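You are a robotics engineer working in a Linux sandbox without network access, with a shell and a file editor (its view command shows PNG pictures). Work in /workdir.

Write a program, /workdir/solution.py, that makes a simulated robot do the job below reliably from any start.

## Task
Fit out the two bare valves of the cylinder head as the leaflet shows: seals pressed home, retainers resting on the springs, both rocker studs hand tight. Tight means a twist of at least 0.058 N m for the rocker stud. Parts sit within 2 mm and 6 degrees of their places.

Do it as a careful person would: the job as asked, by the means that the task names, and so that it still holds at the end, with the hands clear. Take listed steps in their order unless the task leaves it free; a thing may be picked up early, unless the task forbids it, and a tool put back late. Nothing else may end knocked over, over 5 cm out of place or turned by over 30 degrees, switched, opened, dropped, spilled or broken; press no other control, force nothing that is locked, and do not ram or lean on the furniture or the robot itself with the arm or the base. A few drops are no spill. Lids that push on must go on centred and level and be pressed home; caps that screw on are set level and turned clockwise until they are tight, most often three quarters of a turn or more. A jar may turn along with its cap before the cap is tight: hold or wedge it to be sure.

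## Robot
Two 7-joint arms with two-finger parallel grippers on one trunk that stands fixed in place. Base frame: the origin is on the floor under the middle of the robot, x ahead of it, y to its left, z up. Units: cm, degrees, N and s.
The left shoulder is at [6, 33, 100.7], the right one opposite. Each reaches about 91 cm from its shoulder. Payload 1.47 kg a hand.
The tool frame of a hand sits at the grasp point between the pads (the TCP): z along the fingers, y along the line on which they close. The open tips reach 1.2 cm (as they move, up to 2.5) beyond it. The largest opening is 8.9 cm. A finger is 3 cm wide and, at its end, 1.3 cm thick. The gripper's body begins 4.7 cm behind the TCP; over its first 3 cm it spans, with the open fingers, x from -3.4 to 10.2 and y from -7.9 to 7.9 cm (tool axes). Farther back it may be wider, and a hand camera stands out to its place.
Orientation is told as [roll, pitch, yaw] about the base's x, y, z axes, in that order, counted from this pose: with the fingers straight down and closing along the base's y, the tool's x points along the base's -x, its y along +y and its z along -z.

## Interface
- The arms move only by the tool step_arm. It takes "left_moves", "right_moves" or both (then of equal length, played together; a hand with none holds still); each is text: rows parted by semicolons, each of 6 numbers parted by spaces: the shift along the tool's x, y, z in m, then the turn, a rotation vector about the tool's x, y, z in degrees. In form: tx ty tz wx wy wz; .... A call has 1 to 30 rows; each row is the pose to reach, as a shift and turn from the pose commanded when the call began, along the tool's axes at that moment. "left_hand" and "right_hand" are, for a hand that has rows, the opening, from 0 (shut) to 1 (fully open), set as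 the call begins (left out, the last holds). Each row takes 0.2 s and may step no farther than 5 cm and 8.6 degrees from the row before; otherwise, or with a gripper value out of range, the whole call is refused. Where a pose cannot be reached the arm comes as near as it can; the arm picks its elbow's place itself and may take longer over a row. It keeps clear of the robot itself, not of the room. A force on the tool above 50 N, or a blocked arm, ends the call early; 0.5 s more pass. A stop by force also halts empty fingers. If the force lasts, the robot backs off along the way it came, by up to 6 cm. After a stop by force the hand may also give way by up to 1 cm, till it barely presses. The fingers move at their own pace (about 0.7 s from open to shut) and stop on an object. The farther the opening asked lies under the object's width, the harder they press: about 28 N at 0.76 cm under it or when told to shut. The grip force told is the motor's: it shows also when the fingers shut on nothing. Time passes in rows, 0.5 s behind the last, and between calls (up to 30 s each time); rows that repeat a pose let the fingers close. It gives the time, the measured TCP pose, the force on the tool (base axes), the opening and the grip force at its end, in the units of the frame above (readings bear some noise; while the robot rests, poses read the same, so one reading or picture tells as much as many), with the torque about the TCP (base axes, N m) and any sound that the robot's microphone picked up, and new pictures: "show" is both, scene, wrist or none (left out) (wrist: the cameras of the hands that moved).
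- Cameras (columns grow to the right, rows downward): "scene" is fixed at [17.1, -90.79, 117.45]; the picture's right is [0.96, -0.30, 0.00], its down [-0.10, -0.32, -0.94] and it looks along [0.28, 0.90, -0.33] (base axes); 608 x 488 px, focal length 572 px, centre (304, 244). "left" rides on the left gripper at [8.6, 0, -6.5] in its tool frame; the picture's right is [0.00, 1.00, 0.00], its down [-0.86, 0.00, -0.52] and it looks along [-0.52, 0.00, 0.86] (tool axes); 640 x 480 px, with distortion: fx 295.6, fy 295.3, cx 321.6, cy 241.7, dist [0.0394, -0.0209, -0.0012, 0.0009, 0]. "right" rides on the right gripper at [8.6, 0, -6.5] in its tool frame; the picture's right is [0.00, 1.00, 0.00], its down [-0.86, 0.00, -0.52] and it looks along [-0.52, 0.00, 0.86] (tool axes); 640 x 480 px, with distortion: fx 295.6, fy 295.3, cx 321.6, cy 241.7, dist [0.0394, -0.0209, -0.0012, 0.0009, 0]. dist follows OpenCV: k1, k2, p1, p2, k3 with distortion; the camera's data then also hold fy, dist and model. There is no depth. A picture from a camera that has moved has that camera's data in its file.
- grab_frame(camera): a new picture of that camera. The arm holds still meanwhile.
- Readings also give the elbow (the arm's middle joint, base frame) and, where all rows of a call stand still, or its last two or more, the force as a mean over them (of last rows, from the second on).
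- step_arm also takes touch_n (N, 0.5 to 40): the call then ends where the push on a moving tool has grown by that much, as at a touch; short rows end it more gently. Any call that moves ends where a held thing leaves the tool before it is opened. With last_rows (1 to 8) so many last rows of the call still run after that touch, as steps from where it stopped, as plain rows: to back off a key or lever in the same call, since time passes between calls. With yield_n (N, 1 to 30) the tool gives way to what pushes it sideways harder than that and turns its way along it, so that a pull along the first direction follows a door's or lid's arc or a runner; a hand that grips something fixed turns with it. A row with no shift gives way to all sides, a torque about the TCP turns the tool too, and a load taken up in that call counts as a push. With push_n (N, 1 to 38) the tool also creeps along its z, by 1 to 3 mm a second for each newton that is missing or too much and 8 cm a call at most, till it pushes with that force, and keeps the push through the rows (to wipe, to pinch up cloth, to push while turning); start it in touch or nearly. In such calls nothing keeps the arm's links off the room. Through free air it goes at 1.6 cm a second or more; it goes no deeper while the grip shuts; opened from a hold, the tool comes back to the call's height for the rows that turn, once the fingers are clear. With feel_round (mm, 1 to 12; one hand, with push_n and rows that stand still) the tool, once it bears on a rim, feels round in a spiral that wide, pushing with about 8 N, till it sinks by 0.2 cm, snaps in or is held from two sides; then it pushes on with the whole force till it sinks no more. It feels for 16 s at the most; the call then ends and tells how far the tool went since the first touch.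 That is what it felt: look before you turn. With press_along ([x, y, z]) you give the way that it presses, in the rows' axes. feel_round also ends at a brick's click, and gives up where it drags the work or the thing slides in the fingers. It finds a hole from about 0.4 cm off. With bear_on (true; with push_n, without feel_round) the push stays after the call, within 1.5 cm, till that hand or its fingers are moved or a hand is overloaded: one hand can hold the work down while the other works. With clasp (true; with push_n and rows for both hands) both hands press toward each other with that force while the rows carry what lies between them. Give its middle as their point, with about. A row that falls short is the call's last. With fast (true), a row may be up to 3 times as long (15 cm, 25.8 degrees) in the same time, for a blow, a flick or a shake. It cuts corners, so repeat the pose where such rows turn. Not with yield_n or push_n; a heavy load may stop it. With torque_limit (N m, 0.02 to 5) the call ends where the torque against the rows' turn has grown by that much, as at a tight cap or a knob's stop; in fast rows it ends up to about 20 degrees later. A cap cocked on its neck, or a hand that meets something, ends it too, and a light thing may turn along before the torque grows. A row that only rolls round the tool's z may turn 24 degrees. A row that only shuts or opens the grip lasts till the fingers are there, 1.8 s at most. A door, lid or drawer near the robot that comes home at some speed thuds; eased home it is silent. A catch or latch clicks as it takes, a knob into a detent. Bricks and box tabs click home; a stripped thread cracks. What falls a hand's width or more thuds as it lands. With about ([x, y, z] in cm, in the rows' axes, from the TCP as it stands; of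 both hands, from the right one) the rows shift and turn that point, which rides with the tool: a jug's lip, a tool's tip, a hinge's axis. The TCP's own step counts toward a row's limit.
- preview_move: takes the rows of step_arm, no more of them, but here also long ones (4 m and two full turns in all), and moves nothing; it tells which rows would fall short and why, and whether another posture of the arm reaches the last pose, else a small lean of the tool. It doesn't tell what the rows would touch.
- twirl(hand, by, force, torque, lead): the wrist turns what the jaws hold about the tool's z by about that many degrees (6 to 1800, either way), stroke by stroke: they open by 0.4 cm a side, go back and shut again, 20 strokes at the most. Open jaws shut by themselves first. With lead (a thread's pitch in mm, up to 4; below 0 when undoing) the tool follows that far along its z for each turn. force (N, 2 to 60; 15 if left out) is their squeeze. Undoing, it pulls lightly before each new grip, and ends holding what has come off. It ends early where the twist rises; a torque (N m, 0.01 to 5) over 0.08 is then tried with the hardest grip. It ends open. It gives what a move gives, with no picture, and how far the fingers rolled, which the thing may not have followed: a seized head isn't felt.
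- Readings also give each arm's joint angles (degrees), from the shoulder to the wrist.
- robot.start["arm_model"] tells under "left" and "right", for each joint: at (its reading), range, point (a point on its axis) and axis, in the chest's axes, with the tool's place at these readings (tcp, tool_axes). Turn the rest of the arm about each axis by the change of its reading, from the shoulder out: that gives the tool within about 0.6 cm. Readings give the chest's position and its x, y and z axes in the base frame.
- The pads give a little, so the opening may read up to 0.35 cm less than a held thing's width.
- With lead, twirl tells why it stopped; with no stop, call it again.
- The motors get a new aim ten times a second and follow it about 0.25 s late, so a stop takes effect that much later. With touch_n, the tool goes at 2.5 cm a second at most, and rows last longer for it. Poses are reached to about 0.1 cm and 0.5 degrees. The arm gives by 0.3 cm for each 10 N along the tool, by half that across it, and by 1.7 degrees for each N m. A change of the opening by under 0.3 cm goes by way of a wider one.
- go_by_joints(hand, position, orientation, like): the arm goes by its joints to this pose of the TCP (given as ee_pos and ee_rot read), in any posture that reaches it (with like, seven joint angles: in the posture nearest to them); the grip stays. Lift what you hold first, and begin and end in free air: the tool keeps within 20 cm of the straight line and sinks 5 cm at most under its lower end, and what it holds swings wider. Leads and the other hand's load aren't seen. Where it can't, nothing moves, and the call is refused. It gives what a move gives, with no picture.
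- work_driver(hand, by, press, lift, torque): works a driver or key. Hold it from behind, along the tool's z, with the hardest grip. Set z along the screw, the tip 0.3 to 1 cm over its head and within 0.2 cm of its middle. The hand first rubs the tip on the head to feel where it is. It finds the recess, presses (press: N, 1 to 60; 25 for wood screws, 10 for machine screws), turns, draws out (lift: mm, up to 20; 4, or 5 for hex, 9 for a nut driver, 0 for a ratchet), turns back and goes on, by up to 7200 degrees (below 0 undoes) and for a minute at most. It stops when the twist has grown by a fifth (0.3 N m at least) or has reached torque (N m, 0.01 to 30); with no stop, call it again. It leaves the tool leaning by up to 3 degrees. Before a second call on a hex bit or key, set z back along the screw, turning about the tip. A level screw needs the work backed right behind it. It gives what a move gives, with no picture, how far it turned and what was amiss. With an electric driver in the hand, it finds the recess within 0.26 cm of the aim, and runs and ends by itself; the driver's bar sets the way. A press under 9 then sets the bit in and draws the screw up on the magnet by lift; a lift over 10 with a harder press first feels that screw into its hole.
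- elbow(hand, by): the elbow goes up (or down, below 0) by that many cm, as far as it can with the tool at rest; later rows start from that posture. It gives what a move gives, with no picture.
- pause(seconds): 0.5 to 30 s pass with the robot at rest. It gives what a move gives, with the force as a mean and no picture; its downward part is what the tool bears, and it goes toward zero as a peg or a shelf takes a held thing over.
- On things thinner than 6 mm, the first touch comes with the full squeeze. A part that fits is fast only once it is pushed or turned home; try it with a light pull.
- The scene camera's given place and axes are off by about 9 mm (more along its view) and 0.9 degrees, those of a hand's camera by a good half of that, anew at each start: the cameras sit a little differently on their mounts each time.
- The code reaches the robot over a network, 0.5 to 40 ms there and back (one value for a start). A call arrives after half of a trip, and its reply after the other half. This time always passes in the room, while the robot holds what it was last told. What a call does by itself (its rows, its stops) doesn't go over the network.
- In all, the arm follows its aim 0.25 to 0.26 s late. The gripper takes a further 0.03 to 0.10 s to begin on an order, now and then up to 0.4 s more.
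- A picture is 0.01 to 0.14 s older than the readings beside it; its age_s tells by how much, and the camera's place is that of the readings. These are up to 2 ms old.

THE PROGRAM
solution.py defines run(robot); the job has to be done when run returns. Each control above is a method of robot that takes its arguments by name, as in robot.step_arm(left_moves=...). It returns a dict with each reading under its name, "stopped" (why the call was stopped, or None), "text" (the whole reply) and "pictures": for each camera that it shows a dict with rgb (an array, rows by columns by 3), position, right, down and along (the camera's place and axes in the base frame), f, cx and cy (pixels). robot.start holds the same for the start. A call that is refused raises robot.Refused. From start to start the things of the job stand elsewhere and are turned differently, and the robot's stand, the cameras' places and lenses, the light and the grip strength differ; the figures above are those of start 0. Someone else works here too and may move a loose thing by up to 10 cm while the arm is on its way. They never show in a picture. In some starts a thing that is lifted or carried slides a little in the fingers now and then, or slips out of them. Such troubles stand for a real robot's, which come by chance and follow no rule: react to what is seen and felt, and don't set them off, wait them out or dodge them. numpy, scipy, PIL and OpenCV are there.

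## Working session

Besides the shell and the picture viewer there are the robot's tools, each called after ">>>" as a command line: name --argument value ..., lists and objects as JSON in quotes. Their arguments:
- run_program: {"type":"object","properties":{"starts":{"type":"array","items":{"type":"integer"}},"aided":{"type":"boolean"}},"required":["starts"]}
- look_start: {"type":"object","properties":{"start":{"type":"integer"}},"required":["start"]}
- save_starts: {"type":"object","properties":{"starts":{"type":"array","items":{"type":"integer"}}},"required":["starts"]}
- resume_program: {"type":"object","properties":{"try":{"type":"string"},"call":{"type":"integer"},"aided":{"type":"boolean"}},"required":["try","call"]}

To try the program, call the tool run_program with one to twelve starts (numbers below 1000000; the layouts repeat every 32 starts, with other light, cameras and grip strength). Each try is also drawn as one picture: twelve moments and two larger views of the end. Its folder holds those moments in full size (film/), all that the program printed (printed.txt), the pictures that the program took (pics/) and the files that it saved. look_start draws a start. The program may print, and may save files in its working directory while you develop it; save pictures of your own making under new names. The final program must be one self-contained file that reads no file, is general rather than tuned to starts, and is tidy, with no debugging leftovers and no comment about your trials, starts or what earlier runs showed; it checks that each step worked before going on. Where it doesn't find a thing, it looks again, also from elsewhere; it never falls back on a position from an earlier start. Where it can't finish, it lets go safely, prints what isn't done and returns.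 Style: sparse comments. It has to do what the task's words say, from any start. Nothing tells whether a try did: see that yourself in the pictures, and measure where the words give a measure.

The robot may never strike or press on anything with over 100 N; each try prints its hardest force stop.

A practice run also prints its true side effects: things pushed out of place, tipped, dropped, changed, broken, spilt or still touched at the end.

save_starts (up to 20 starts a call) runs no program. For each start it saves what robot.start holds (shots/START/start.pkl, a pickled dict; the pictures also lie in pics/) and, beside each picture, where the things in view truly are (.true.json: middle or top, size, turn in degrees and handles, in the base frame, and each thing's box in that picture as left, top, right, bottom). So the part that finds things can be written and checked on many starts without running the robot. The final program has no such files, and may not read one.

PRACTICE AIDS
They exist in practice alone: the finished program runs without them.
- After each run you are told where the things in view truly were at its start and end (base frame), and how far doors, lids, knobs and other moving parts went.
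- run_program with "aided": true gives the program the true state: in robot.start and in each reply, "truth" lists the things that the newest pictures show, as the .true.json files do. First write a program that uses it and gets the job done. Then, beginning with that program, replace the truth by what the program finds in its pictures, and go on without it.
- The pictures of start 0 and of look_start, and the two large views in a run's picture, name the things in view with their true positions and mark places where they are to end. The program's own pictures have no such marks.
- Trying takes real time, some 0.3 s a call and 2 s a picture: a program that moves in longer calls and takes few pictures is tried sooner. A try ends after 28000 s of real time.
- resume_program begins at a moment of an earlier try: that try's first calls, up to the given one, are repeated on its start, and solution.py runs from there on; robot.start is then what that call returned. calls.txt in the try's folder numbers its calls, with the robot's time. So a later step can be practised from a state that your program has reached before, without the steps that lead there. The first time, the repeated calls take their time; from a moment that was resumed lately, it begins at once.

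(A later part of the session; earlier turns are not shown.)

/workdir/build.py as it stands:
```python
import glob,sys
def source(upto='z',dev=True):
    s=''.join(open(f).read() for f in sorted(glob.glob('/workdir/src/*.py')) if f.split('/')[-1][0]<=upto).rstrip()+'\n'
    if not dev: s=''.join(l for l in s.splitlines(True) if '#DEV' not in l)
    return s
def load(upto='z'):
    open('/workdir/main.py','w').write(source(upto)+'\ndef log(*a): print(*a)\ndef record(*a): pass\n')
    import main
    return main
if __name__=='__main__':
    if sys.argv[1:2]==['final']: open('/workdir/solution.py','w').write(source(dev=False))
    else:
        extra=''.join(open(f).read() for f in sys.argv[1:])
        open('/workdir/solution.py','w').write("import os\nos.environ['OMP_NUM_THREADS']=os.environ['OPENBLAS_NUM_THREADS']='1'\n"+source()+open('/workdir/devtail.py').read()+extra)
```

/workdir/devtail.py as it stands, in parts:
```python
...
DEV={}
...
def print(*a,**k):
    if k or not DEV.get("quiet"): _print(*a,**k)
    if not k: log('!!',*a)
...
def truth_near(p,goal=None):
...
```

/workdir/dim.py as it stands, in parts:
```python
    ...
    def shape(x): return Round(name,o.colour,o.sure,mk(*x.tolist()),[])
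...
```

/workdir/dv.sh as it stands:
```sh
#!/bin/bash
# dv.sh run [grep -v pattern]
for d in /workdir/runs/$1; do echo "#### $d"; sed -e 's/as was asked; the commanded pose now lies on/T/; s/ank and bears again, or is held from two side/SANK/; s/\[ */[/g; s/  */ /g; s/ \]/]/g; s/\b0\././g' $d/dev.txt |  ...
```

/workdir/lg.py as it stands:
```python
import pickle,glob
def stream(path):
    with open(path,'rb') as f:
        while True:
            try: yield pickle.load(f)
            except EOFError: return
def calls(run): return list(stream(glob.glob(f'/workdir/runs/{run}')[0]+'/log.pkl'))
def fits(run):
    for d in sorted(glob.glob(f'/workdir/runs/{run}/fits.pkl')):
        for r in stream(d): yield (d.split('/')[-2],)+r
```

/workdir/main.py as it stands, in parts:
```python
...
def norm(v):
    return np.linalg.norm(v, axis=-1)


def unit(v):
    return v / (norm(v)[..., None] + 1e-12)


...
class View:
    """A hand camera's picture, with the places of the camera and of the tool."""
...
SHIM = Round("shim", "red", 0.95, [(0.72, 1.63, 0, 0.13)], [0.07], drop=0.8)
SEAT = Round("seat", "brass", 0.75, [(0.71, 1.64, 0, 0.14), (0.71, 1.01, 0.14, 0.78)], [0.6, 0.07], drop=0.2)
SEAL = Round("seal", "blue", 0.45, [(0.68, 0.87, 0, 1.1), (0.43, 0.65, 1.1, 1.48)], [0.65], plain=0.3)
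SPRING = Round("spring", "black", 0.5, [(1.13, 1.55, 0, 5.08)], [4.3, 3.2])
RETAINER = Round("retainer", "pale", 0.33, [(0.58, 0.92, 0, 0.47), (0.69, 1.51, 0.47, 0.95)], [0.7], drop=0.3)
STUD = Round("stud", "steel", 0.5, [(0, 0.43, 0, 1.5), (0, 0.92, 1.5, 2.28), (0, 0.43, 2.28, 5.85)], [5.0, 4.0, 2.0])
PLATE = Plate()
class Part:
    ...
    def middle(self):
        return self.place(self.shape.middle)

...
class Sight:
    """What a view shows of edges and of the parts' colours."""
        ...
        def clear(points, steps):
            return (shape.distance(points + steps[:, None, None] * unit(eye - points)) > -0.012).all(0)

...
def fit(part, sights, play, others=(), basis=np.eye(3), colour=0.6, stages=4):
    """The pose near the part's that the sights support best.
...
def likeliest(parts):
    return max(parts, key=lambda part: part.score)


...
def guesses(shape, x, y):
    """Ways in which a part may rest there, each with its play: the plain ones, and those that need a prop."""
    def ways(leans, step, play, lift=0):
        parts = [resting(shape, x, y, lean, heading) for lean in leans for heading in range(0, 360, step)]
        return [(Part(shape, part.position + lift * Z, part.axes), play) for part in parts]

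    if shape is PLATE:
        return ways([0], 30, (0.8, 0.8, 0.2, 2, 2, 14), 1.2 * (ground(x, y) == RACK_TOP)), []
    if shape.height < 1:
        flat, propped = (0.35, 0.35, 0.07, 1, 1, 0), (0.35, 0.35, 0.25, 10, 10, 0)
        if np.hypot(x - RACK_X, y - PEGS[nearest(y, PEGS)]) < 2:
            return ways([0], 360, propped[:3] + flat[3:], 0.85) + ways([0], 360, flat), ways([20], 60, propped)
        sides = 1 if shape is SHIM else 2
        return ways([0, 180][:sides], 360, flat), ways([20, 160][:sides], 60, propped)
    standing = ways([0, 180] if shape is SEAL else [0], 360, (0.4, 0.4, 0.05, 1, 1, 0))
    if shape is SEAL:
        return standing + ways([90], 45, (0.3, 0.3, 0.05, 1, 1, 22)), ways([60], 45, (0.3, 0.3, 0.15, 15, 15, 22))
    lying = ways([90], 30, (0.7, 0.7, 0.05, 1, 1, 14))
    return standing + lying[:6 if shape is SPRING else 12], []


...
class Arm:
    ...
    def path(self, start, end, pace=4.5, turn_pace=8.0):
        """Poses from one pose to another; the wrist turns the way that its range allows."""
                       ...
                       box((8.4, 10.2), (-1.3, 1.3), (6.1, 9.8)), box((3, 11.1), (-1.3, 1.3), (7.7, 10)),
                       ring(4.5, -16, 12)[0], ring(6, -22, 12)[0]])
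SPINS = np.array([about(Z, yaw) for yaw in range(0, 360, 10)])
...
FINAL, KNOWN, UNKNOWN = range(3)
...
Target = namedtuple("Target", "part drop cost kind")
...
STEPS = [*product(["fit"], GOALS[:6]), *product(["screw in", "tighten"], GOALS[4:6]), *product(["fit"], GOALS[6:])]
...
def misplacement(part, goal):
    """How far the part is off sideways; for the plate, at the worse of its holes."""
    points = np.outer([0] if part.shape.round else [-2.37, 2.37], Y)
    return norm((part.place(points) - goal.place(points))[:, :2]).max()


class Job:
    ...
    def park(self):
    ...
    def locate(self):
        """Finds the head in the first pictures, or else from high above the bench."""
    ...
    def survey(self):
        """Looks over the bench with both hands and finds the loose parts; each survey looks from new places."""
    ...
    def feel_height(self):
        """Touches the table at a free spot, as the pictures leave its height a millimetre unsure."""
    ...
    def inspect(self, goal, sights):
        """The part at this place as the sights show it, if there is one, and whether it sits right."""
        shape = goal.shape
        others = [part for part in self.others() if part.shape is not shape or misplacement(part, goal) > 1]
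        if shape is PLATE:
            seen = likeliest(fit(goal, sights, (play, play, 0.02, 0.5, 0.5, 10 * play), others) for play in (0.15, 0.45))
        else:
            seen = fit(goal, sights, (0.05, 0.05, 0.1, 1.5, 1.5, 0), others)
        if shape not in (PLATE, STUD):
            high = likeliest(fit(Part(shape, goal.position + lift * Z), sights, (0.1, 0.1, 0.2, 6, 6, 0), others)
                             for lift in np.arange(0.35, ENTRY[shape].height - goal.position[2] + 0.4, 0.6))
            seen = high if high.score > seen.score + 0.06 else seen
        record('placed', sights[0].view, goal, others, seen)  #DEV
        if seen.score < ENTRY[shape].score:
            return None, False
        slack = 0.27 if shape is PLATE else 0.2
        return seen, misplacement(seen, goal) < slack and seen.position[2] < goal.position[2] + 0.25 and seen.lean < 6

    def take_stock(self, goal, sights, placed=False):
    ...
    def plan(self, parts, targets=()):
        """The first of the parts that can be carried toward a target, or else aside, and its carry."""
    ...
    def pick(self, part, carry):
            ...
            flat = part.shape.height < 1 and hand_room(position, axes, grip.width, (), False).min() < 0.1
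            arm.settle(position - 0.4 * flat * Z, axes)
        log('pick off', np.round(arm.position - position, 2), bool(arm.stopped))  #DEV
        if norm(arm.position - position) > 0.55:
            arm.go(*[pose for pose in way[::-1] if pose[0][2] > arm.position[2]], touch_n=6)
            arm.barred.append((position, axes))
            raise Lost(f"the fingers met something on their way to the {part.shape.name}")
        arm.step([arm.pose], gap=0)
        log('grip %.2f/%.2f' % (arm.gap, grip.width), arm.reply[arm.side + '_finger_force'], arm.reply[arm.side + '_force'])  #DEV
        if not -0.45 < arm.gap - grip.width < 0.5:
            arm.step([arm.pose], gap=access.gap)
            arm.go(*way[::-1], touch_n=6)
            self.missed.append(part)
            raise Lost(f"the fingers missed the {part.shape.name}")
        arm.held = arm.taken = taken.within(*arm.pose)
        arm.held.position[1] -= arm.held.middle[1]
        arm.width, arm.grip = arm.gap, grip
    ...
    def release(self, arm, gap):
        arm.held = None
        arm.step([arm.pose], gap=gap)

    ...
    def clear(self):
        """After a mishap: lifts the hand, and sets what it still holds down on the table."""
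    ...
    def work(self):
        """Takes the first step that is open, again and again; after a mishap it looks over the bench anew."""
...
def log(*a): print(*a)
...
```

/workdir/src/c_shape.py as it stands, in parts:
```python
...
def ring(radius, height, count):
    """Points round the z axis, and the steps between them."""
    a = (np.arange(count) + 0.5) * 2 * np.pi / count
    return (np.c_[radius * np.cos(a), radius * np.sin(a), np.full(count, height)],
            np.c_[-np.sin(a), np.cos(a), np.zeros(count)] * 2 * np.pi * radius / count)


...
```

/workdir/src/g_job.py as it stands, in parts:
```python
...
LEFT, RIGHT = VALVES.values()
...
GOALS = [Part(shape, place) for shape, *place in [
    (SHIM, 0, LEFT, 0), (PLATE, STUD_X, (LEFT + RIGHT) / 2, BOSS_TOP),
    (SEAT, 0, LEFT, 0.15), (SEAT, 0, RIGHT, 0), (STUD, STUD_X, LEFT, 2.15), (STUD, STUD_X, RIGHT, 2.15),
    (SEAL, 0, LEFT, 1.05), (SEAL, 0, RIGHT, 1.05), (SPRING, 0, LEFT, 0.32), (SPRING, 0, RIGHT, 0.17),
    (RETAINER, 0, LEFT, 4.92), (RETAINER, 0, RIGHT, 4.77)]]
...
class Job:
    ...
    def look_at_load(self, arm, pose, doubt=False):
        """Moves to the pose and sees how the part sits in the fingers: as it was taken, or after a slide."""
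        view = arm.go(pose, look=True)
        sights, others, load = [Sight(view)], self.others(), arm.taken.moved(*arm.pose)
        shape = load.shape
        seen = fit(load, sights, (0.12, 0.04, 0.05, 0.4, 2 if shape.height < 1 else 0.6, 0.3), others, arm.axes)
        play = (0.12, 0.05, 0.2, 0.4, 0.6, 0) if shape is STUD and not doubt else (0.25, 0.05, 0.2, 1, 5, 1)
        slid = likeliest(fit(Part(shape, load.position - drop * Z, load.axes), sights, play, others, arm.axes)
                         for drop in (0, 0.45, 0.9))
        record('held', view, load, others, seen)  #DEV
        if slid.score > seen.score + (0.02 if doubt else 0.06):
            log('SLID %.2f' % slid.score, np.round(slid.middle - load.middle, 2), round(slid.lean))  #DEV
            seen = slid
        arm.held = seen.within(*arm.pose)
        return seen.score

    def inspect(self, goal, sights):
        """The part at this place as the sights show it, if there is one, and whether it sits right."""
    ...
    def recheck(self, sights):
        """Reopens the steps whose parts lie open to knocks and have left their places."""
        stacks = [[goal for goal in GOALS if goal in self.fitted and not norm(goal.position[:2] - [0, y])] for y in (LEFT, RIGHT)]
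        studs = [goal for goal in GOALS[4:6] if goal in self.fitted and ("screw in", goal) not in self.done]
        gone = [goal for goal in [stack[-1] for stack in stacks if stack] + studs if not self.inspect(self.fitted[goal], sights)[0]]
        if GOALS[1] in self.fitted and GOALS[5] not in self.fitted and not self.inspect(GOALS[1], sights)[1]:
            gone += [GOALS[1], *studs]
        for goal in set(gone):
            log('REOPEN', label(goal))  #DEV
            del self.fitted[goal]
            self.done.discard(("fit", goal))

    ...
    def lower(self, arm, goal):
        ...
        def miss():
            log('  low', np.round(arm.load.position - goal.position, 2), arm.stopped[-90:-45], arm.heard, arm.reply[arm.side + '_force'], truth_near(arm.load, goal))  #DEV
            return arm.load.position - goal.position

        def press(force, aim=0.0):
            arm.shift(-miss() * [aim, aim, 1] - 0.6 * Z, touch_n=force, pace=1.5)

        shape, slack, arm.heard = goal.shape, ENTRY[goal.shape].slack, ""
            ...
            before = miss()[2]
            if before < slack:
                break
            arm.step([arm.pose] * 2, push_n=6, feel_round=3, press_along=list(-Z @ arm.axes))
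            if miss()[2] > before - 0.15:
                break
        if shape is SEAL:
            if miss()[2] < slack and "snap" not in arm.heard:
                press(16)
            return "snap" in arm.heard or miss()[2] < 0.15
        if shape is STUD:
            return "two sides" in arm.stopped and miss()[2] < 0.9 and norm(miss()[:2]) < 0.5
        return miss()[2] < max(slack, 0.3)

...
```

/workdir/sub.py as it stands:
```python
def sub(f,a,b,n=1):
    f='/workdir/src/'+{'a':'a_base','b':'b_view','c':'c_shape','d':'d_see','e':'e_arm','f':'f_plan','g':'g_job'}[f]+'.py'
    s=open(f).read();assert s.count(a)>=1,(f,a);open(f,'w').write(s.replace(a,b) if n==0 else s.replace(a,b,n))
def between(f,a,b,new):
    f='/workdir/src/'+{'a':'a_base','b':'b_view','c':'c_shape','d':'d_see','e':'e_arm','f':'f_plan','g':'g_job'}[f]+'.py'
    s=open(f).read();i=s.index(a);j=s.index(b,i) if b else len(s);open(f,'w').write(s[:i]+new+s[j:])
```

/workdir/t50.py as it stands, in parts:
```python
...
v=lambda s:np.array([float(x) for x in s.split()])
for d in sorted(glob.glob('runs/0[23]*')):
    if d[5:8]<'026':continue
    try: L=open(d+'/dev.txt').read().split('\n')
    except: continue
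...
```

```bash
cd /workdir; cat > t51.py <<'E'
import build,os
import main as M, pickle,glob,numpy as np,sys
from main import *
S={s.name:s for s in(SHIM,PLATE,SEAT,STUD,SEAL,SPRING,RETAINER)}
P=lambda t:Part(S[t[0]],t[1],t[2])
def load(p):
    with open(p,'rb') as f:
        try:
            while True: yield pickle.load(f)
        except EOFError: pass
E=[]
for d in sorted(glob.glob('runs/0[23]*')):
    if d[5:8]<'027' or not os.path.exists(d+'/fits.pkl'):continue
    ns={int(l.split()[0]) for l in open(d+'/dev.txt') if 'SLID' in l}
    if not ns: continue
    for n,tag,vd,prior,others,seen,t in load(d+'/fits.pkl'):
        if tag!='held' or n not in ns or not t: continue
        view=View.__new__(View);view.__dict__.update(vd);ld=P(prior);ot=[P(o) for o in others];seen=P(seen);shape=ld.shape;ax=view.tool[1]
        sights=[Sight(view)]
        play = (0.12, 0.05, 0.2, 0.4, 0.6, 0) if shape is STUD else (0.25, 0.05, 0.2, 1, 5, 1)
        slid = likeliest(fit(Part(shape, ld.position - drop * Z, ld.axes), sights, play, ot, ax) for drop in (0, 0.45, 0.9))
        true=seen.middle-(t[3]-t[0])
        ray,shift=unit(slid.middle-view.eye),slid.middle-ld.middle
        a=shift@ray;lim=1.5*norm(shift-a*ray)
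        new=slid.middle-(a-np.clip(a,-lim,lim))*ray
        e=[(norm((p-true)[:2]),abs((p-true)[2])) for p in(seen.middle,slid.middle,new)]
        if e[0][0]<.5: E.append(e)
        print(d[5:].replace('_start','_'),shape.name[:5],'along %.2f perp %.2f'%(a,lim/1.5),' '.join('%.2f/%.2f'%x for x in e))
E=np.array(E);print(np.sqrt((E**2).mean(0)).round(2))
E
NB=1 python3 t51.py | sed -e 's/\b0\././g' | tail -75
```

```text
030_196 sprin along .02 perp .08 .05/.12 .04/.07 .04/.07
030_196 sprin along .04 perp .07 .09/.14 .09/.11 .09/.11
030_196 retai along .35 perp .03 .06/.00 .19/.21 .07/.04
030_202 stud along .31 perp .47 .12/1.42 .10/.92 .10/.92
030_202 stud along .42 perp .00 1.82/.82 1.63/1.21 1.78/.82
030_202 stud along .37 perp .02 1.85/.79 1.63/1.17 1.76/.85
030_210 guide along .10 perp .26 .09/.11 .04/.08 .04/.08
030_210 guide along .12 perp .27 .04/.09 .05/.06 .05/.06
030_210 stud along 1.00 perp .02 .08/.15 .22/.74 .04/.20
030_210 stud along 1.03 perp .02 .17/.14 .17/.78 .13/.18
030_210 stud along 1.03 perp .04 .13/.29 .27/.71 .07/.22
030_210 seal along .74 perp .09 .27/.03 .37/.48 .11/.10
030_212 guide along .29 perp .06 .09/.19 .05/.48 .08/.28
030_212 guide along .62 perp .57 .02/.01 .24/.83 .24/.83
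030_212 guide along .40 perp .16 .08/.06 .16/.10 .06/.00
030_212 guide along .27 perp .15 .03/.04 .09/.13 .06/.09
030_212 stud along .23 perp .16 1.30/1.02 1.25/1.11 1.25/1.11
030_212 stud along -.03 perp .09 1.54/.74 1.57/.66 1.57/.66
030_212 stud along .06 perp .44 .95/1.08 .97/.86 .97/.86
030_212 stud along -.20 perp .50 1.76/1.62 1.64/1.18 1.64/1.18
030_212 stud along -.33 perp .12 .01/.07 .31/.08 .17/.06
030_214 seal along -.01 perp .10 .21/.10 .11/.04 .11/.04
030_214 seal along -.02 perp .09 .14/.12 .03/.07 .03/.07
030_214 seal along -.18 perp .16 .21/.15 .04/.02 .04/.02
030_214 sprin along .47 perp .46 .05/.47 .18/.10 .18/.10
030_220 seal along .37 perp .09 .08/.06 .44/.10 .21/.08
030_220 seal along .37 perp .09 .15/.00 .52/.03 .29/.01
031_224 stud along -.12 perp .16 .34/.01 .41/.18 .41/.18
031_224 stud along .45 perp .12 .24/.06 .21/.35 .25/.09
031_239 stud along .55 perp .01 .04/.02 .10/.52 .02/.00
031_239 seal along .52 perp .00 .08/.05 .15/.46 .08/.05
031_241 stud along .34 perp .05 .02/.01 .13/.33 .03/.08
031_248 seal along .37 perp .15 .06/.08 .41/.24 .26/.21
031_248 seal along .38 perp .17 .12/.03 .50/.15 .37/.12
031_250 retai along .47 perp .01 .05/.02 .33/.33 .05/.03
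031_250 retai along .56 perp .00 .11/.04 .39/.40 .08/.02
032_259 shim along .13 perp .22 .21/.22 .21/.20 .21/.20
032_269 stud along .54 perp .02 .04/.02 .14/.46 .05/.03
032_275 stud along .61 perp .05 .11/.13 .19/.46 .15/.06
033_265 sprin along -.05 perp .07 .07/.03 .04/.06 .04/.06
033_270 stud along -.22 perp .05 .04/.06 .05/.28 .03/.14
033_280 guide along .19 perp .31 .07/.10 .07/.21 .07/.21
033_280 guide along .19 perp .32 .21/.25 .06/.14 .06/.14
033_280 seal along .33 perp .05 .02/.03 .26/.07 .02/.03
033_280 seal along .19 perp .06 .09/.06 .24/.08 .14/.07
033_282 seal along .26 perp .02 .02/.10 .25/.06 .01/.07
033_282 seal along .28 perp .02 .06/.08 .33/.07 .08/.06
033_287 sprin along .29 perp .33 .07/.35 .13/.02 .13/.02
033_291 guide along .19 perp .19 .08/.01 .01/.21 .01/.21
033_291 guide along .17 perp .18 .02/.03 .06/.16 .06/.16
033_300 guide along .03 perp .06 .02/.03 .07/.01 .07/.01
033_300 seal along .55 perp .05 .09/.04 .41/.14 .08/.08
033_311 seal along .51 perp .06 .08/.07 .56/.11 .14/.08
033_311 seal along .44 perp .05 .03/.03 .44/.05 .08/.04
[[.12 .24]
 [.25 .34]
 [.14 .21]]
```

```bash
cd /workdir; cat > ed.py <<'E'
from sub import *
between('g','        stacks = [[goal for goal in GOALS','        if GOALS[1] in self.fitted and GOALS[5]','''        def absent(*goals):
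            return not any(self.inspect(goal, sights)[0] for goal in goals)

        gone = studs = [goal for goal in GOALS[4:6] if goal in self.fitted and ("screw in", goal) not in self.done]
        gone = [goal for goal in studs if absent(self.fitted[goal])]
        for y in (LEFT, RIGHT):
            stack = [goal for goal in GOALS if not norm(goal.position[:2] - [0, y])]
            for k, goal in enumerate(stack):
                if goal.shape is not SEAL and [g for g in stack[k:] if g in self.fitted] == [goal] and absent(*stack[k:k + 2]):
                    gone.append(goal)
'''.replace('gone = studs = ','studs = '))
sub('g','''            seen = slid
''','''            # One picture tells little about distance, so a shift along the line of sight alone is not believed.
            ray, shift = unit(slid.middle - view.eye), slid.middle - load.middle
            limit = 1.5 * norm(np.cross(shift, ray))
            seen = Part(shape, slid.position - (shift @ ray - np.clip(shift @ ray, -limit, limit)) * ray, slid.axes, slid.score)
''')
sub('g','''        def press(force, aim=0.0):
            arm.shift(-miss() * [aim, aim, 1] - 0.6 * Z, touch_n=force, pace=1.5)
''','''        def press(force, aim=0.0, pace=1.5):
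            arm.shift(-miss() * [aim, aim, 1] - 0.6 * Z, touch_n=force, pace=pace)
''')
sub('g','press(16)','press(16, pace=0.2)')
sub('f','ring(4.5, -16, 12)[0], ring(6, -22, 12)[0]])','*[ring(radius, -back, 12)[0] for radius, back in ((4.5, 16), (6, 22), (5.5, 27))]])')
E
python3 ed.py; grep -n "^class Part" -A28 src/c_shape.py; grep -n "def recheck" -A22 src/g_job.py; ./dv.sh '033_*' 'hex|stroke|placed' | grep -A6 "held seal" | grep low | awk '{print}' | tail -30
```

```text
170:class Part:
171-    def __init__(self, shape, position, axes=np.eye(3)):
172-        self.shape, self.position, self.axes = shape, np.array(position, float), axes
173-        self.score = self.edge_score = 0.0
174-
175-    @classmethod
176-    def around(cls, shape, middle, axes=np.eye(3)):
177-        return cls(shape, middle - axes @ shape.middle, axes)
178-
179-    @property
180-    def middle(self):
181-        return self.place(self.shape.middle)
182-
183-    @property
184-    def lean(self):
185-        return angle(self.axes[:, 2], Z)
186-
187-    def place(self, points):
188-        return points @ self.axes.T + self.position
189-
190-    def local(self, points):
191-        return (points - self.position) @ self.axes
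192-
193-    def moved(self, position, axes):
194-        """Takes it from the frame of this pose into the head's."""
195-        return Part(self.shape, position + axes @ self.position, axes @ self.axes)
196-
197-    def within(self, position, axes):
198-        """Takes it from the head's frame into that of this pose."""
230:    def recheck(self, sights):
231-        """Reopens the steps whose parts lie open to knocks and have left their places."""
232-        def absent(*goals):
233-            return not any(self.inspect(goal, sights)[0] for goal in goals)
234-
235-        studs = [goal for goal in GOALS[4:6] if goal in self.fitted and ("screw in", goal) not in self.done]
236-        gone = [goal for goal in studs if absent(self.fitted[goal])]
237-        for y in (LEFT, RIGHT):
238-            stack = [goal for goal in GOALS if not norm(goal.position[:2] - [0, y])]
239-            for k, goal in enumerate(stack):
240-                if goal.shape is not SEAL and [g for g in stack[k:] if g in self.fitted] == [goal] and absent(*stack[k:k + 2]):
241-                    gone.append(goal)
242-        if GOALS[1] in self.fitted and GOALS[5] not in self.fitted and not self.inspect(GOALS[1], sights)[1]:
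243-            gone += [GOALS[1], *studs]
244-        for goal in set(gone):
245-            log('REOPEN', label(goal))  #DEV
246-            del self.fitted[goal]
247-            self.done.discard(("fit", goal))
248-
249-    # ------------------------------------------------------------ handling
250-
251-    def plan(self, parts, targets=()):
252-        """The first of the parts that can be carried toward a target, or else aside, and its carry."""
372 832 low [.21 -.02 .03] SANK snap [.8, -.8, .6] T [.01 -.01 .01] l0
309 607 low [.04 -.02 4.74] [.6, .9, .1] T [. -.05 4.71] l0
311 610 low [.01 .08 1.86] T [1.2, -.6, -1.2] T [. .04 1.81] l0
420 994 low [.02 -.08 4.6] [-.4, .1, -.2] T [-.19 -.02 4.71] l3
423 998 low [.13 -.06 2.07] T [3.1, .1, -1.7] T [. -.01 2.11] l2
424 1003 low [.15 -.04 -.06] SANK snap [2.0, -1.1, 1.5] T [.01 -.01 .01] l0
296 585 low [.03 . 4.67] [-1.0, .6, -.6] T [.1 -.06 4.71] l0
298 588 low [.04 -.02 3.18] T [.3, .3, .0] T [.1 .04 3.21] l0
299 592 low [-.01 .04 -.08] SANK snap [1.5, .0, .8] T [-. .04 .01] l0
354 800 low [.01 -.06 4.63] [-.5, -.2, -.7] T [-.3 -.11 4.71] l1
356 802 low [.07 .01 3.32] T [-.2, -.4, .5] T [-.3 -.01 3.41] l1
357 808 low [.37 .06 .03] SANK snap [.3, -.4, 1.5] T [.01 -.01 .01] l0
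298 606 low [-.05 -.01 4.69] [.8, -.7, .2] T [-. .04 4.71] l0
300 610 low [.04 .02 .04] T snap [.2, .0, -.1] T [-. .04 .01] l0
372 888 low [.03 -.02 4.66] [.2, .6, .1] T [-.1 -.12 4.71] l2
374 891 low [.09 .02 2.18] T [1.3, .6, -.9] T [. -.02 2.21] l1
375 897 low [.21 .05 -.02] SANK snap [.3, .2, 1.2] T [.02 -.01 .01] l0
335 687 low [.03 .01 4.7] [-.6, .8, .8] T [.1 -.06 4.71] l1
337 689 low [.05 -.12 3.19] T [.2, .6, .8] T [. -.05 3.21] l1
338 694 low [-.03 .06 -.03] SANK snap [.0, -.6, 1.0] T [. .05 .01] l0
362 752 low [-. -.03 4.58] [.6, .2, .5] T [-. -.02 4.71] l0
364 756 low [-.07 -.07 -.12] T snap [.7, -.5, -.4] T [-. -.02 .01] l0
317 627 low [.04 -.06 4.67] [-.1, .2, -.3] T [.1 -.06 4.81] l1
319 629 low [-.03 -.14 3.22] T [.1, 1.3, .3] T [. -.26 3.41] l1
320 637 low [-.09 .14 -.17] SANK snap [.8, -.3, .8] T [-. .04 .01] l0
347 742 low [-.11 -.05 4.74] [.1, .1, -.6] T [-.6 -.12 4.81] l2
349 744 low [-.12 .03 4.07] T [-.4, .0, .4] T [-.6 -.01 4.11] l2
350 750 low [.37 .39 3.22] SANK [-.1, -1.0, 1.1] T [-.09 .28 3.31] l3
351 756 low [.5 .09 .56] SANK [-.1, -1.4, .3] T [.03 .08 .61] l4
352 757 low [.52 .05 .11] at 50 N (the readings are from after the stop [-.9, -.3, 1.6] T [.03 -.02 .21] l1
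```

```bash
cd /workdir; sed -i 's/, slid.axes, slid.score)/, slid.axes)/' src/g_job.py; cat > t52.py <<'E'
from lg import *
import sys
for n,name,kw,r in calls(sys.argv[1]):
    if int(sys.argv[2])<=n<=int(sys.argv[3]):
        print(n,r.get('heard'),(r.get('stopped') or '')[:330],[(t['centre'],t['tilt']) for t in r.get('truth',[]) if sys.argv[4] in t['name']])
E
python3 t52.py 033_start311 349 356 seal; python3 t52.py 033_start311 460 471 seal | cut -c1-200;  grep -h -E "placed seal" runs/033_*/dev.txt | cut -c1-130
```

```text
349 None stopped in row 1 (left hand): the force on the tool changed by as much as was asked; the commanded pose now lies on the row's line, as far along as the tool got [([64.9, 9.2, 90.1], 2), ([65.5, 14.0, 86.0], 0)]
350 None stopped in row 2 (left hand): it sank and bears again, or is held from two sides; the commanded pose is now the measured one [([65.4, 9.5, 89.3], 3), ([65.5, 14.0, 86.0], 0)]
351 None stopped in row 2 (left hand): it sank and bears again, or is held from two sides; the commanded pose is now the measured one [([65.5, 9.3, 86.6], 4), ([65.5, 14.0, 86.0], 0)]
352 None stopped in row 1 (left hand): the force on the tool passed its limit at 50 N (the readings are from after the stop); the commanded pose is now the measured one [([65.5, 9.2, 86.2], 1), ([65.5, 14.0, 86.0], 0)]
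353 None  [([65.5, 9.2, 86.1], 0), ([65.5, 14.0, 86.0], 0)]
354 None  [([65.5, 9.2, 86.1], 0), ([65.5, 14.0, 86.0], 0)]
355 None  [([65.5, 9.2, 86.1], 0), ([65.5, 14.0, 86.0], 0)]
356 None  [([65.5, 9.2, 86.1], 0), ([65.5, 14.0, 86.0], 0)]
460 None  [([65.5, 9.2, 86.1], 0), ([65.5, 14.0, 86.0], 0)]
461 None  [([65.5, 9.2, 86.1], 0), ([65.5, 14.0, 86.0], 0)]
462 None  [([65.5, 9.2, 86.1], 0), ([65.5, 14.0, 86.0], 0)]
463 None  [([65.5, 9.2, 86.1], 0), ([65.5, 14.0, 86.0], 0)]
464 None stopped in row 2 (left hand): the force on the tool changed by as much as was asked; the commanded pose now lies on the row's line, as far along as the tool got [([65.5, 9.2, 86.1], 0), ([65.
465 None stopped in row 1 (left hand): the force on the tool changed by as much as was asked; the commanded pose now lies on the row's line, as far along as the tool got [([65.5, 9.2, 86.1], 0), ([65.
466 None  [([65.5, 9.2, 86.1], 0), ([65.5, 14.0, 86.0], 0)]
467 None  [([65.5, 9.2, 86.1], 0), ([65.5, 14.0, 86.0], 0)]
468 None  [([65.5, 9.2, 86.1], 0), ([65.5, 14.0, 86.0], 0)]
469 None  [([65.5, 9.2, 86.1], 0), ([65.5, 14.0, 86.0], 0)]
470 None  [([65.5, 9.2, 86.1], 0), ([65.5, 14.0, 86.0], 0)]
471 None  [([65.5, 9.2, 86.1], 0), ([65.5, 14.0, 86.0], 0)]
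326  683 placed seal h8 s1.09 d [0.   0.   0.02] at [0.01 7.98 1.07] l1.4 ERR [ 0.   -0.04  0.01] l0
345  711 placed seal h6 s1.08 d [ 0.   -0.01 -0.  ] at [-0.02  3.2   1.05] l1.7 ERR [ 0.    0.01 -0.01] l0
371  768 placed seal h2 s1.05 d [-0.    0.01  0.01] at [0.02 7.97 1.06] l1.5 ERR [-0.   -0.04  0.  ] l0
371  768 placed seal h2 s1.02 d [ 0.    0.02 -0.01] at [0.01 3.24 1.04] l0.9 ERR [ 0.    0.03 -0.02] l0
372  809 placed seal h3 s0.96 d [ 0.01  0.02 -0.01] at [-0.01  7.99  1.04] l2.1 ERR [ 0.01 -0.03 -0.02] l0
388  834 placed seal h5 s1.02 d [-0.02 -0.    0.01] at [-0.03  3.2   1.06] l1.3 ERR [-0.02  0.01  0.  ] l0
430  964 placed seal h2 s1.01 d [-0.01  0.01  0.03] at [-0.    3.23  1.08] l0.2 ERR [-0.01  0.02  0.02] l0
401  761 placed seal h12 s0.95 d [ 0.    0.02 -0.01] at [-0.01  7.97  1.04] l1.2 ERR [ 0.   -0.02 -0.02] l0
415  801 placed seal h6 s1.02 d [-0.02  0.01 -0.03] at [-0.03  3.21  1.02] l1.4 ERR [-0.02  0.03 -0.04] l0
300  592 placed seal h6 s1.01 d [-0.01  0.01 -0.01] at [-0.03  7.99  1.04] l1.6 ERR [-0.01 -0.03 -0.02] l0
332  691 placed seal h1 s1.08 d [-0. -0.  0.] at [0.01 7.95 1.05] l0.8 ERR [-0.   -0.05 -0.01] l0
374  834 placed seal h1 s0.96 d [ 0.    0.03 -0.  ] at [-0.    3.25  1.05] l0.3 ERR [ 0.    0.05 -0.01] l0
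314  614 placed seal h3 s0.98 d [ 0.02  0.03 -0.02] at [0.   8.   1.03] l1.8 ERR [ 0.02 -0.02 -0.03] l0
343  706 placed seal h2 s1.02 d [-0.02  0.    0.01] at [-0.01  7.97  1.06] l0.9 ERR [-0.02 -0.04 -0.  ] l0
365  790 placed seal h4 s1.05 d [0.01 0.01 0.01] at [0.01 7.98 1.06] l0.6 ERR [ 0.01 -0.03  0.  ] l0
393  886 placed seal h6 s1.00 d [-0.01  0.    0.  ] at [-0.01  7.96  1.05] l0.4 ERR [-0.01 -0.04 -0.01] l0
426 1005 placed seal h4 s0.94 d [0.   0.02 0.  ] at [-0.    3.23  1.05] l0.4 ERR [ 0.    0.03 -0.01] l0
301  594 placed seal h4 s1.08 d [ 0.01  0.01 -0.  ] at [-0.01  7.98  1.05] l1.9 ERR [ 0.01 -0.03 -0.01] l0
328  690 placed seal h1 s1.09 d [ 0.   -0.01 -0.01] at [0.01 7.95 1.04] l0.8 ERR [ 0.   -0.06 -0.02] l0
359  810 placed seal h4 s1.00 d [-0.01  0.01  0.02] at [-0.01  3.23  1.07] l0.5 ERR [-0.01  0.02  0.01] l0
302  612 placed seal h4 s1.08 d [-0.   -0.   -0.02] at [-0.02  7.97  1.03] l1.6 ERR [-0.   -0.05 -0.03] l0
348  788 placed seal h4 s1.05 d [-0.01 -0.   -0.01] at [-0.01  7.96  1.04] l0.8 ERR [-0.01 -0.05 -0.02] l0
377  900 placed seal h4 s1.01 d [-0.02  0.01  0.  ] at [-0.01  3.22  1.05] l0.5 ERR [-0.02  0.02 -0.01] l0
433 1030 placed seal h7 s0.43 d [ 0.06  0.04 -0.01] at [0.06 3.24 1.04] l0.6 ERR [ 0.06  0.05 -0.02] l0
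433 1030 placed seal h7 s0.43 d [ 0.06  0.04 -0.01] at [0.06 3.24 1.04] l0.6 ERR [ 0.06  0.05 -0.02] l0
468 1129 placed seal h2 s0.24 d [-0.01  0.02  2.61] at [0.02 3.23 3.66] l2.3 ERR [-0.01  0.03  2.6 ] l0
500 1231 placed seal h1 s0.26 d [-0.01 -0.02  2.57] at [-0.    3.17  3.62] l1.6 ERR [-0.01 -0.01  2.56] l0
532 1329 placed seal h1 s0.22 d [-0.01  0.    2.6 ] at [0.01 3.21 3.65] l1.8 ERR [-0.01  0.02  2.59] l0
340  696 placed seal h8 s1.09 d [-0.    0.01  0.02] at [-0.    7.99  1.07] l1.6 ERR [-0.   -0.03  0.01] l0
366  758 placed seal h5 s1.05 d [-0.    0.    0.01] at [-0.01  3.2   1.06] l1.5 ERR [-0.    0.02 -0.  ] l0
322  639 placed seal h6 s1.05 d [-0.    0.02 -0.01] at [-0.01  7.98  1.04] l1.3 ERR [-0.   -0.03 -0.02] l0
354  759 placed seal h4 s0.97 d [ 0.01 -0.03  0.11] at [0.02 3.19 1.16] l0.5 ERR [ 0.01 -0.01  0.  ] l0
376  811 placed seal h2 s1.07 d [ 0.01 -0.02 -0.01] at [0.02 7.94 1.04] l0.8 ERR [ 0.01 -0.06 -0.02] l0
376  811 placed seal h2 s1.08 d [ 0.01 -0.04  0.11] at [0.02 3.18 1.16] l0.8 ERR [ 0.01 -0.02 -0.  ] l0
```

```bash
cd /workdir; cat > ed.py <<'E'
from sub import *
sub('g','''        if shape is SEAL:
            if miss()[2] < slack and "snap" not in arm.heard:
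                press(16, pace=0.2)
            return "snap" in arm.heard or miss()[2] < 0.15
''','''        if shape is SEAL and miss()[2] < slack and "snap" not in arm.heard:
            press(16, pace=0.2)
''')
sub('g','''        slack = 0.27 if shape is PLATE else 0.2
        return seen, misplacement(seen, goal) < slack and seen.position[2] < goal.position[2] + 0.25 and seen.lean < 6
''','''        aside, above = 0.27 if shape is PLATE else 0.2, 0.05 if shape is SEAL else 0.25
        return seen, misplacement(seen, goal) < aside and seen.position[2] < goal.position[2] + above and seen.lean < 6
''')
E
python3 ed.py
for d in runs/02[6-9]* runs/03*; do n=$(grep -c "low.*snap" $d/dev.txt); m=$(grep -c "held seal" $d/dev.txt); [ $m -gt 0 ] && echo -n "${d:5}:$n "; done; echo; grep -h "placed" runs/02[78]*/dev.txt runs/03[123]*/dev.txt | grep -v " s0.[0-3]" | python3 -c "
import sys,re,numpy as np,collections
D=collections.defaultdict(list)
for l in sys.stdin:
    b=re.findall(r'\[([^\]]*)\]',l)
    if len(b)<3: continue
    d,at,err=[np.array(x.split(),float) for x in b[:3]]
    if np.abs(err).max()<.3: D[l.split()[3]].append(np.r_[d-err,err,float(l.split()[-1][1:])%179.5])
for k,v in D.items():
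    v=np.array(v);print(k,len(v),'true xy max',np.sort(np.hypot(v[:,0],v[:,1]))[-4:].round(2),'z',np.sort(v[:,2])[[0,1,-4,-3,-2,-1]].round(2),'errz sd',v[:,5].std().round(3),'tilt',np.sort(v[:,6])[-3:])
"
```

```text
026_start15:2 026_start26:1 026_start5:2 027_start122:2 027_start129:2 027_start138:1 027_start152:2 028_start131:2 028_start133:2 028_start137:1 028_start140:1 028_start143:2 028_start146:2 028_start151:1 028_start158:2 030_start193:1 030_start196:2 030_start199:2 030_start202:0 030_start210:1 030_start212:2 030_start214:1 030_start220:1 031_start239:2 031_start241:2 031_start248:1 031_start250:0 031_start251:2 031_start255:1 033_start261:1 033_start265:1 033_start270:2 033_start271:2 033_start280:1 033_start282:2 033_start287:2 033_start300:2 033_start311:1 
shim 46 true xy max [0.06 0.06 0.11 0.11] z [0.03 0.03 0.04 0.04 0.04 1.43] errz sd 0.028 tilt [ 0.  0. 33.]
guide 82 true xy max [0.67 0.75 0.76 0.77] z [0.   0.   0.01 0.01 0.01 0.01] errz sd 0.006 tilt [0. 0. 0.]
seat 174 true xy max [0.11 0.11 0.11 0.11] z [-0.04 -0.04  0.01  0.01  0.01  0.01] errz sd 0.043 tilt [0. 0. 0.]
stud 128 true xy max [0.05 0.05 0.05 0.05] z [0.02 0.02 0.03 0.03 0.03 0.03] errz sd 0.022 tilt [0. 0. 0.]
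seal 94 true xy max [0.05 0.05 0.05 0.08] z [0.01 0.01 0.11 0.11 0.11 0.11] errz sd 0.018 tilt [0. 0. 0.]
spring 84 true xy max [0.13 0.13 0.13 0.19] z [-0.01 -0.01  0.04  0.04  0.04  0.04] errz sd 0.048 tilt [0.5 0.5 0.5]
retainer 59 true xy max [0.15 0.16 0.16 0.18] z [-0.1  -0.1  -0.04 -0.04 -0.04 -0.04] errz sd 0.058 tilt [0. 0. 0.]
```

```bash
cd /workdir; sed -n 158,169p src/c_shape.py; grep -H "placed seal" runs/02[6-9]*/dev.txt runs/03*/dev.txt | grep -E "at \[[^]]* 1\.(1[2-9]|[2-9])" | grep -v " s0.[0-4]" | cut -c1-160; grep -h -E "placed (spring|retainer)" runs/02[78]*/dev.txt runs/03[123]*/dev.txt | grep -v " s0.[0-3]" | python3 -c "
import sys,re,numpy as np,collections
D=collections.defaultdict(list)
for l in sys.stdin:
    b=re.findall(r'\[([^\]]*)\]',l)
    if len(b)<3: continue
    d,at,err=[np.array(x.split(),float) for x in b[:3]]
    if np.abs(err).max()<.3: D[l.split()[3]].append(np.r_[d,d-err])
for k,v in D.items():
    v=np.array(v);print(k,'seen',np.percentile(np.hypot(v[:,0],v[:,1]),[50,75,90,100]).round(2),'true',np.percentile(np.hypot(v[:,3],v[:,4]),[50,75,90,100]).round(2),v[:,3:5].mean(0).round(3))
"
```

```text
# sure: the score at which a part counts as seen; holds: the heights at which it may be gripped, the best
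# first; drop: how far above its place it may be let go; plain: the height below which it lacks its colour.
SHIM = Round("shim", "red", 0.95, [(0.72, 1.63, 0, 0.13)], [0.07], drop=0.8)
SEAT = Round("seat", "brass", 0.75, [(0.71, 1.64, 0, 0.14), (0.71, 1.01, 0.14, 0.78)], [0.6, 0.07], drop=0.2)
SEAL = Round("seal", "blue", 0.45, [(0.68, 0.87, 0, 1.1), (0.43, 0.65, 1.1, 1.48)], [0.65], plain=0.3)
SPRING = Round("spring", "black", 0.5, [(1.13, 1.55, 0, 5.08)], [4.3, 3.2])
RETAINER = Round("retainer", "pale", 0.33, [(0.58, 0.92, 0, 0.47), (0.69, 1.51, 0.47, 0.95)], [0.7], drop=0.3)
STUD = Round("stud", "steel", 0.5, [(0, 0.43, 0, 1.5), (0, 0.92, 1.5, 2.28), (0, 0.43, 2.28, 5.85)], [5.0, 4.0, 2.0])
PLATE = Plate()


runs/028_start151/dev.txt:322  654 placed seal h3 s0.99 d [0.01 0.02 0.12] at [0.01 3.25 1.17] l0.9 ERR [ 0.01 -0.06  0.01] l0
runs/030_start220/dev.txt:493 1652 placed seal h4 s1.03 d [-0.03  0.06  0.1 ] at [-0.02  8.    1.15] l1.5 ERR [-0.03  0.02  0.09] l0
runs/031_start248/dev.txt:398  890 placed seal h4 s0.99 d [ 0.01 -0.04  0.12] at [0.02 3.18 1.17] l0.2 ERR [ 0.01 -0.02  0.01] l0
runs/031_start250/dev.txt:378  863 placed seal h4 s0.96 d [ 0.  -0.   0.1] at [0.   3.22 1.15] l0.5 ERR [ 0.    0.01 -0.01] l0
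runs/033_start311/dev.txt:354  759 placed seal h4 s0.97 d [ 0.01 -0.03  0.11] at [0.02 3.19 1.16] l0.5 ERR [ 0.01 -0.01  0.  ] l0
runs/033_start311/dev.txt:376  811 placed seal h2 s1.08 d [ 0.01 -0.04  0.11] at [0.02 3.18 1.16] l0.8 ERR [ 0.01 -0.02 -0.  ] l0
spring seen [0.05 0.07 0.09 0.11] true [0.06 0.11 0.12 0.19] [ 0.008 -0.005]
retainer seen [0.07 0.09 0.1  0.12] true [0.09 0.11 0.12 0.18] [ 0.031 -0.023]
```

```bash
cd /workdir; cat > x8.py <<'E'
def main(robot):
    job=Job(robot);job.locate();job.survey();job.feel_height()
    for k in range(4):
        studs=[p for p in job.loose if p.shape is STUD and p.lean>45 and p.middle[0]<-20]
        if not studs: break
        try:
            part,carry=job.plan(studs,[Target(GOALS[4],0,0,FINAL)]);arm=carry.arm
            job.pick(part,carry)
            arm.shift(5*Z);log('UP',truth_near(arm.load,arm.load))
            arm.shift(-10*Z);arm.shift(-1.5*Z,touch_n=2,pace=.3)
            job.loose.append(arm.load);job.release(arm,carry.pick.gap);arm.shift(6*Z)
        except Trouble as t:
            print(t);log('END',[(t['centre'],t['tilt']) for t in arm.reply['truth'] if 'stud' in t['name']]);break
    if any(p.shape is SEAL and p.lean>30 for p in job.loose):
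        STEPS[:]=[("fit",GOALS[6]),("fit",GOALS[7])]
        job.work()
    job.clear();job.park()
DEV['main']=main
E
python3 build.py x8.py; python3 -c "import solution"
```

```text
(no output)
```

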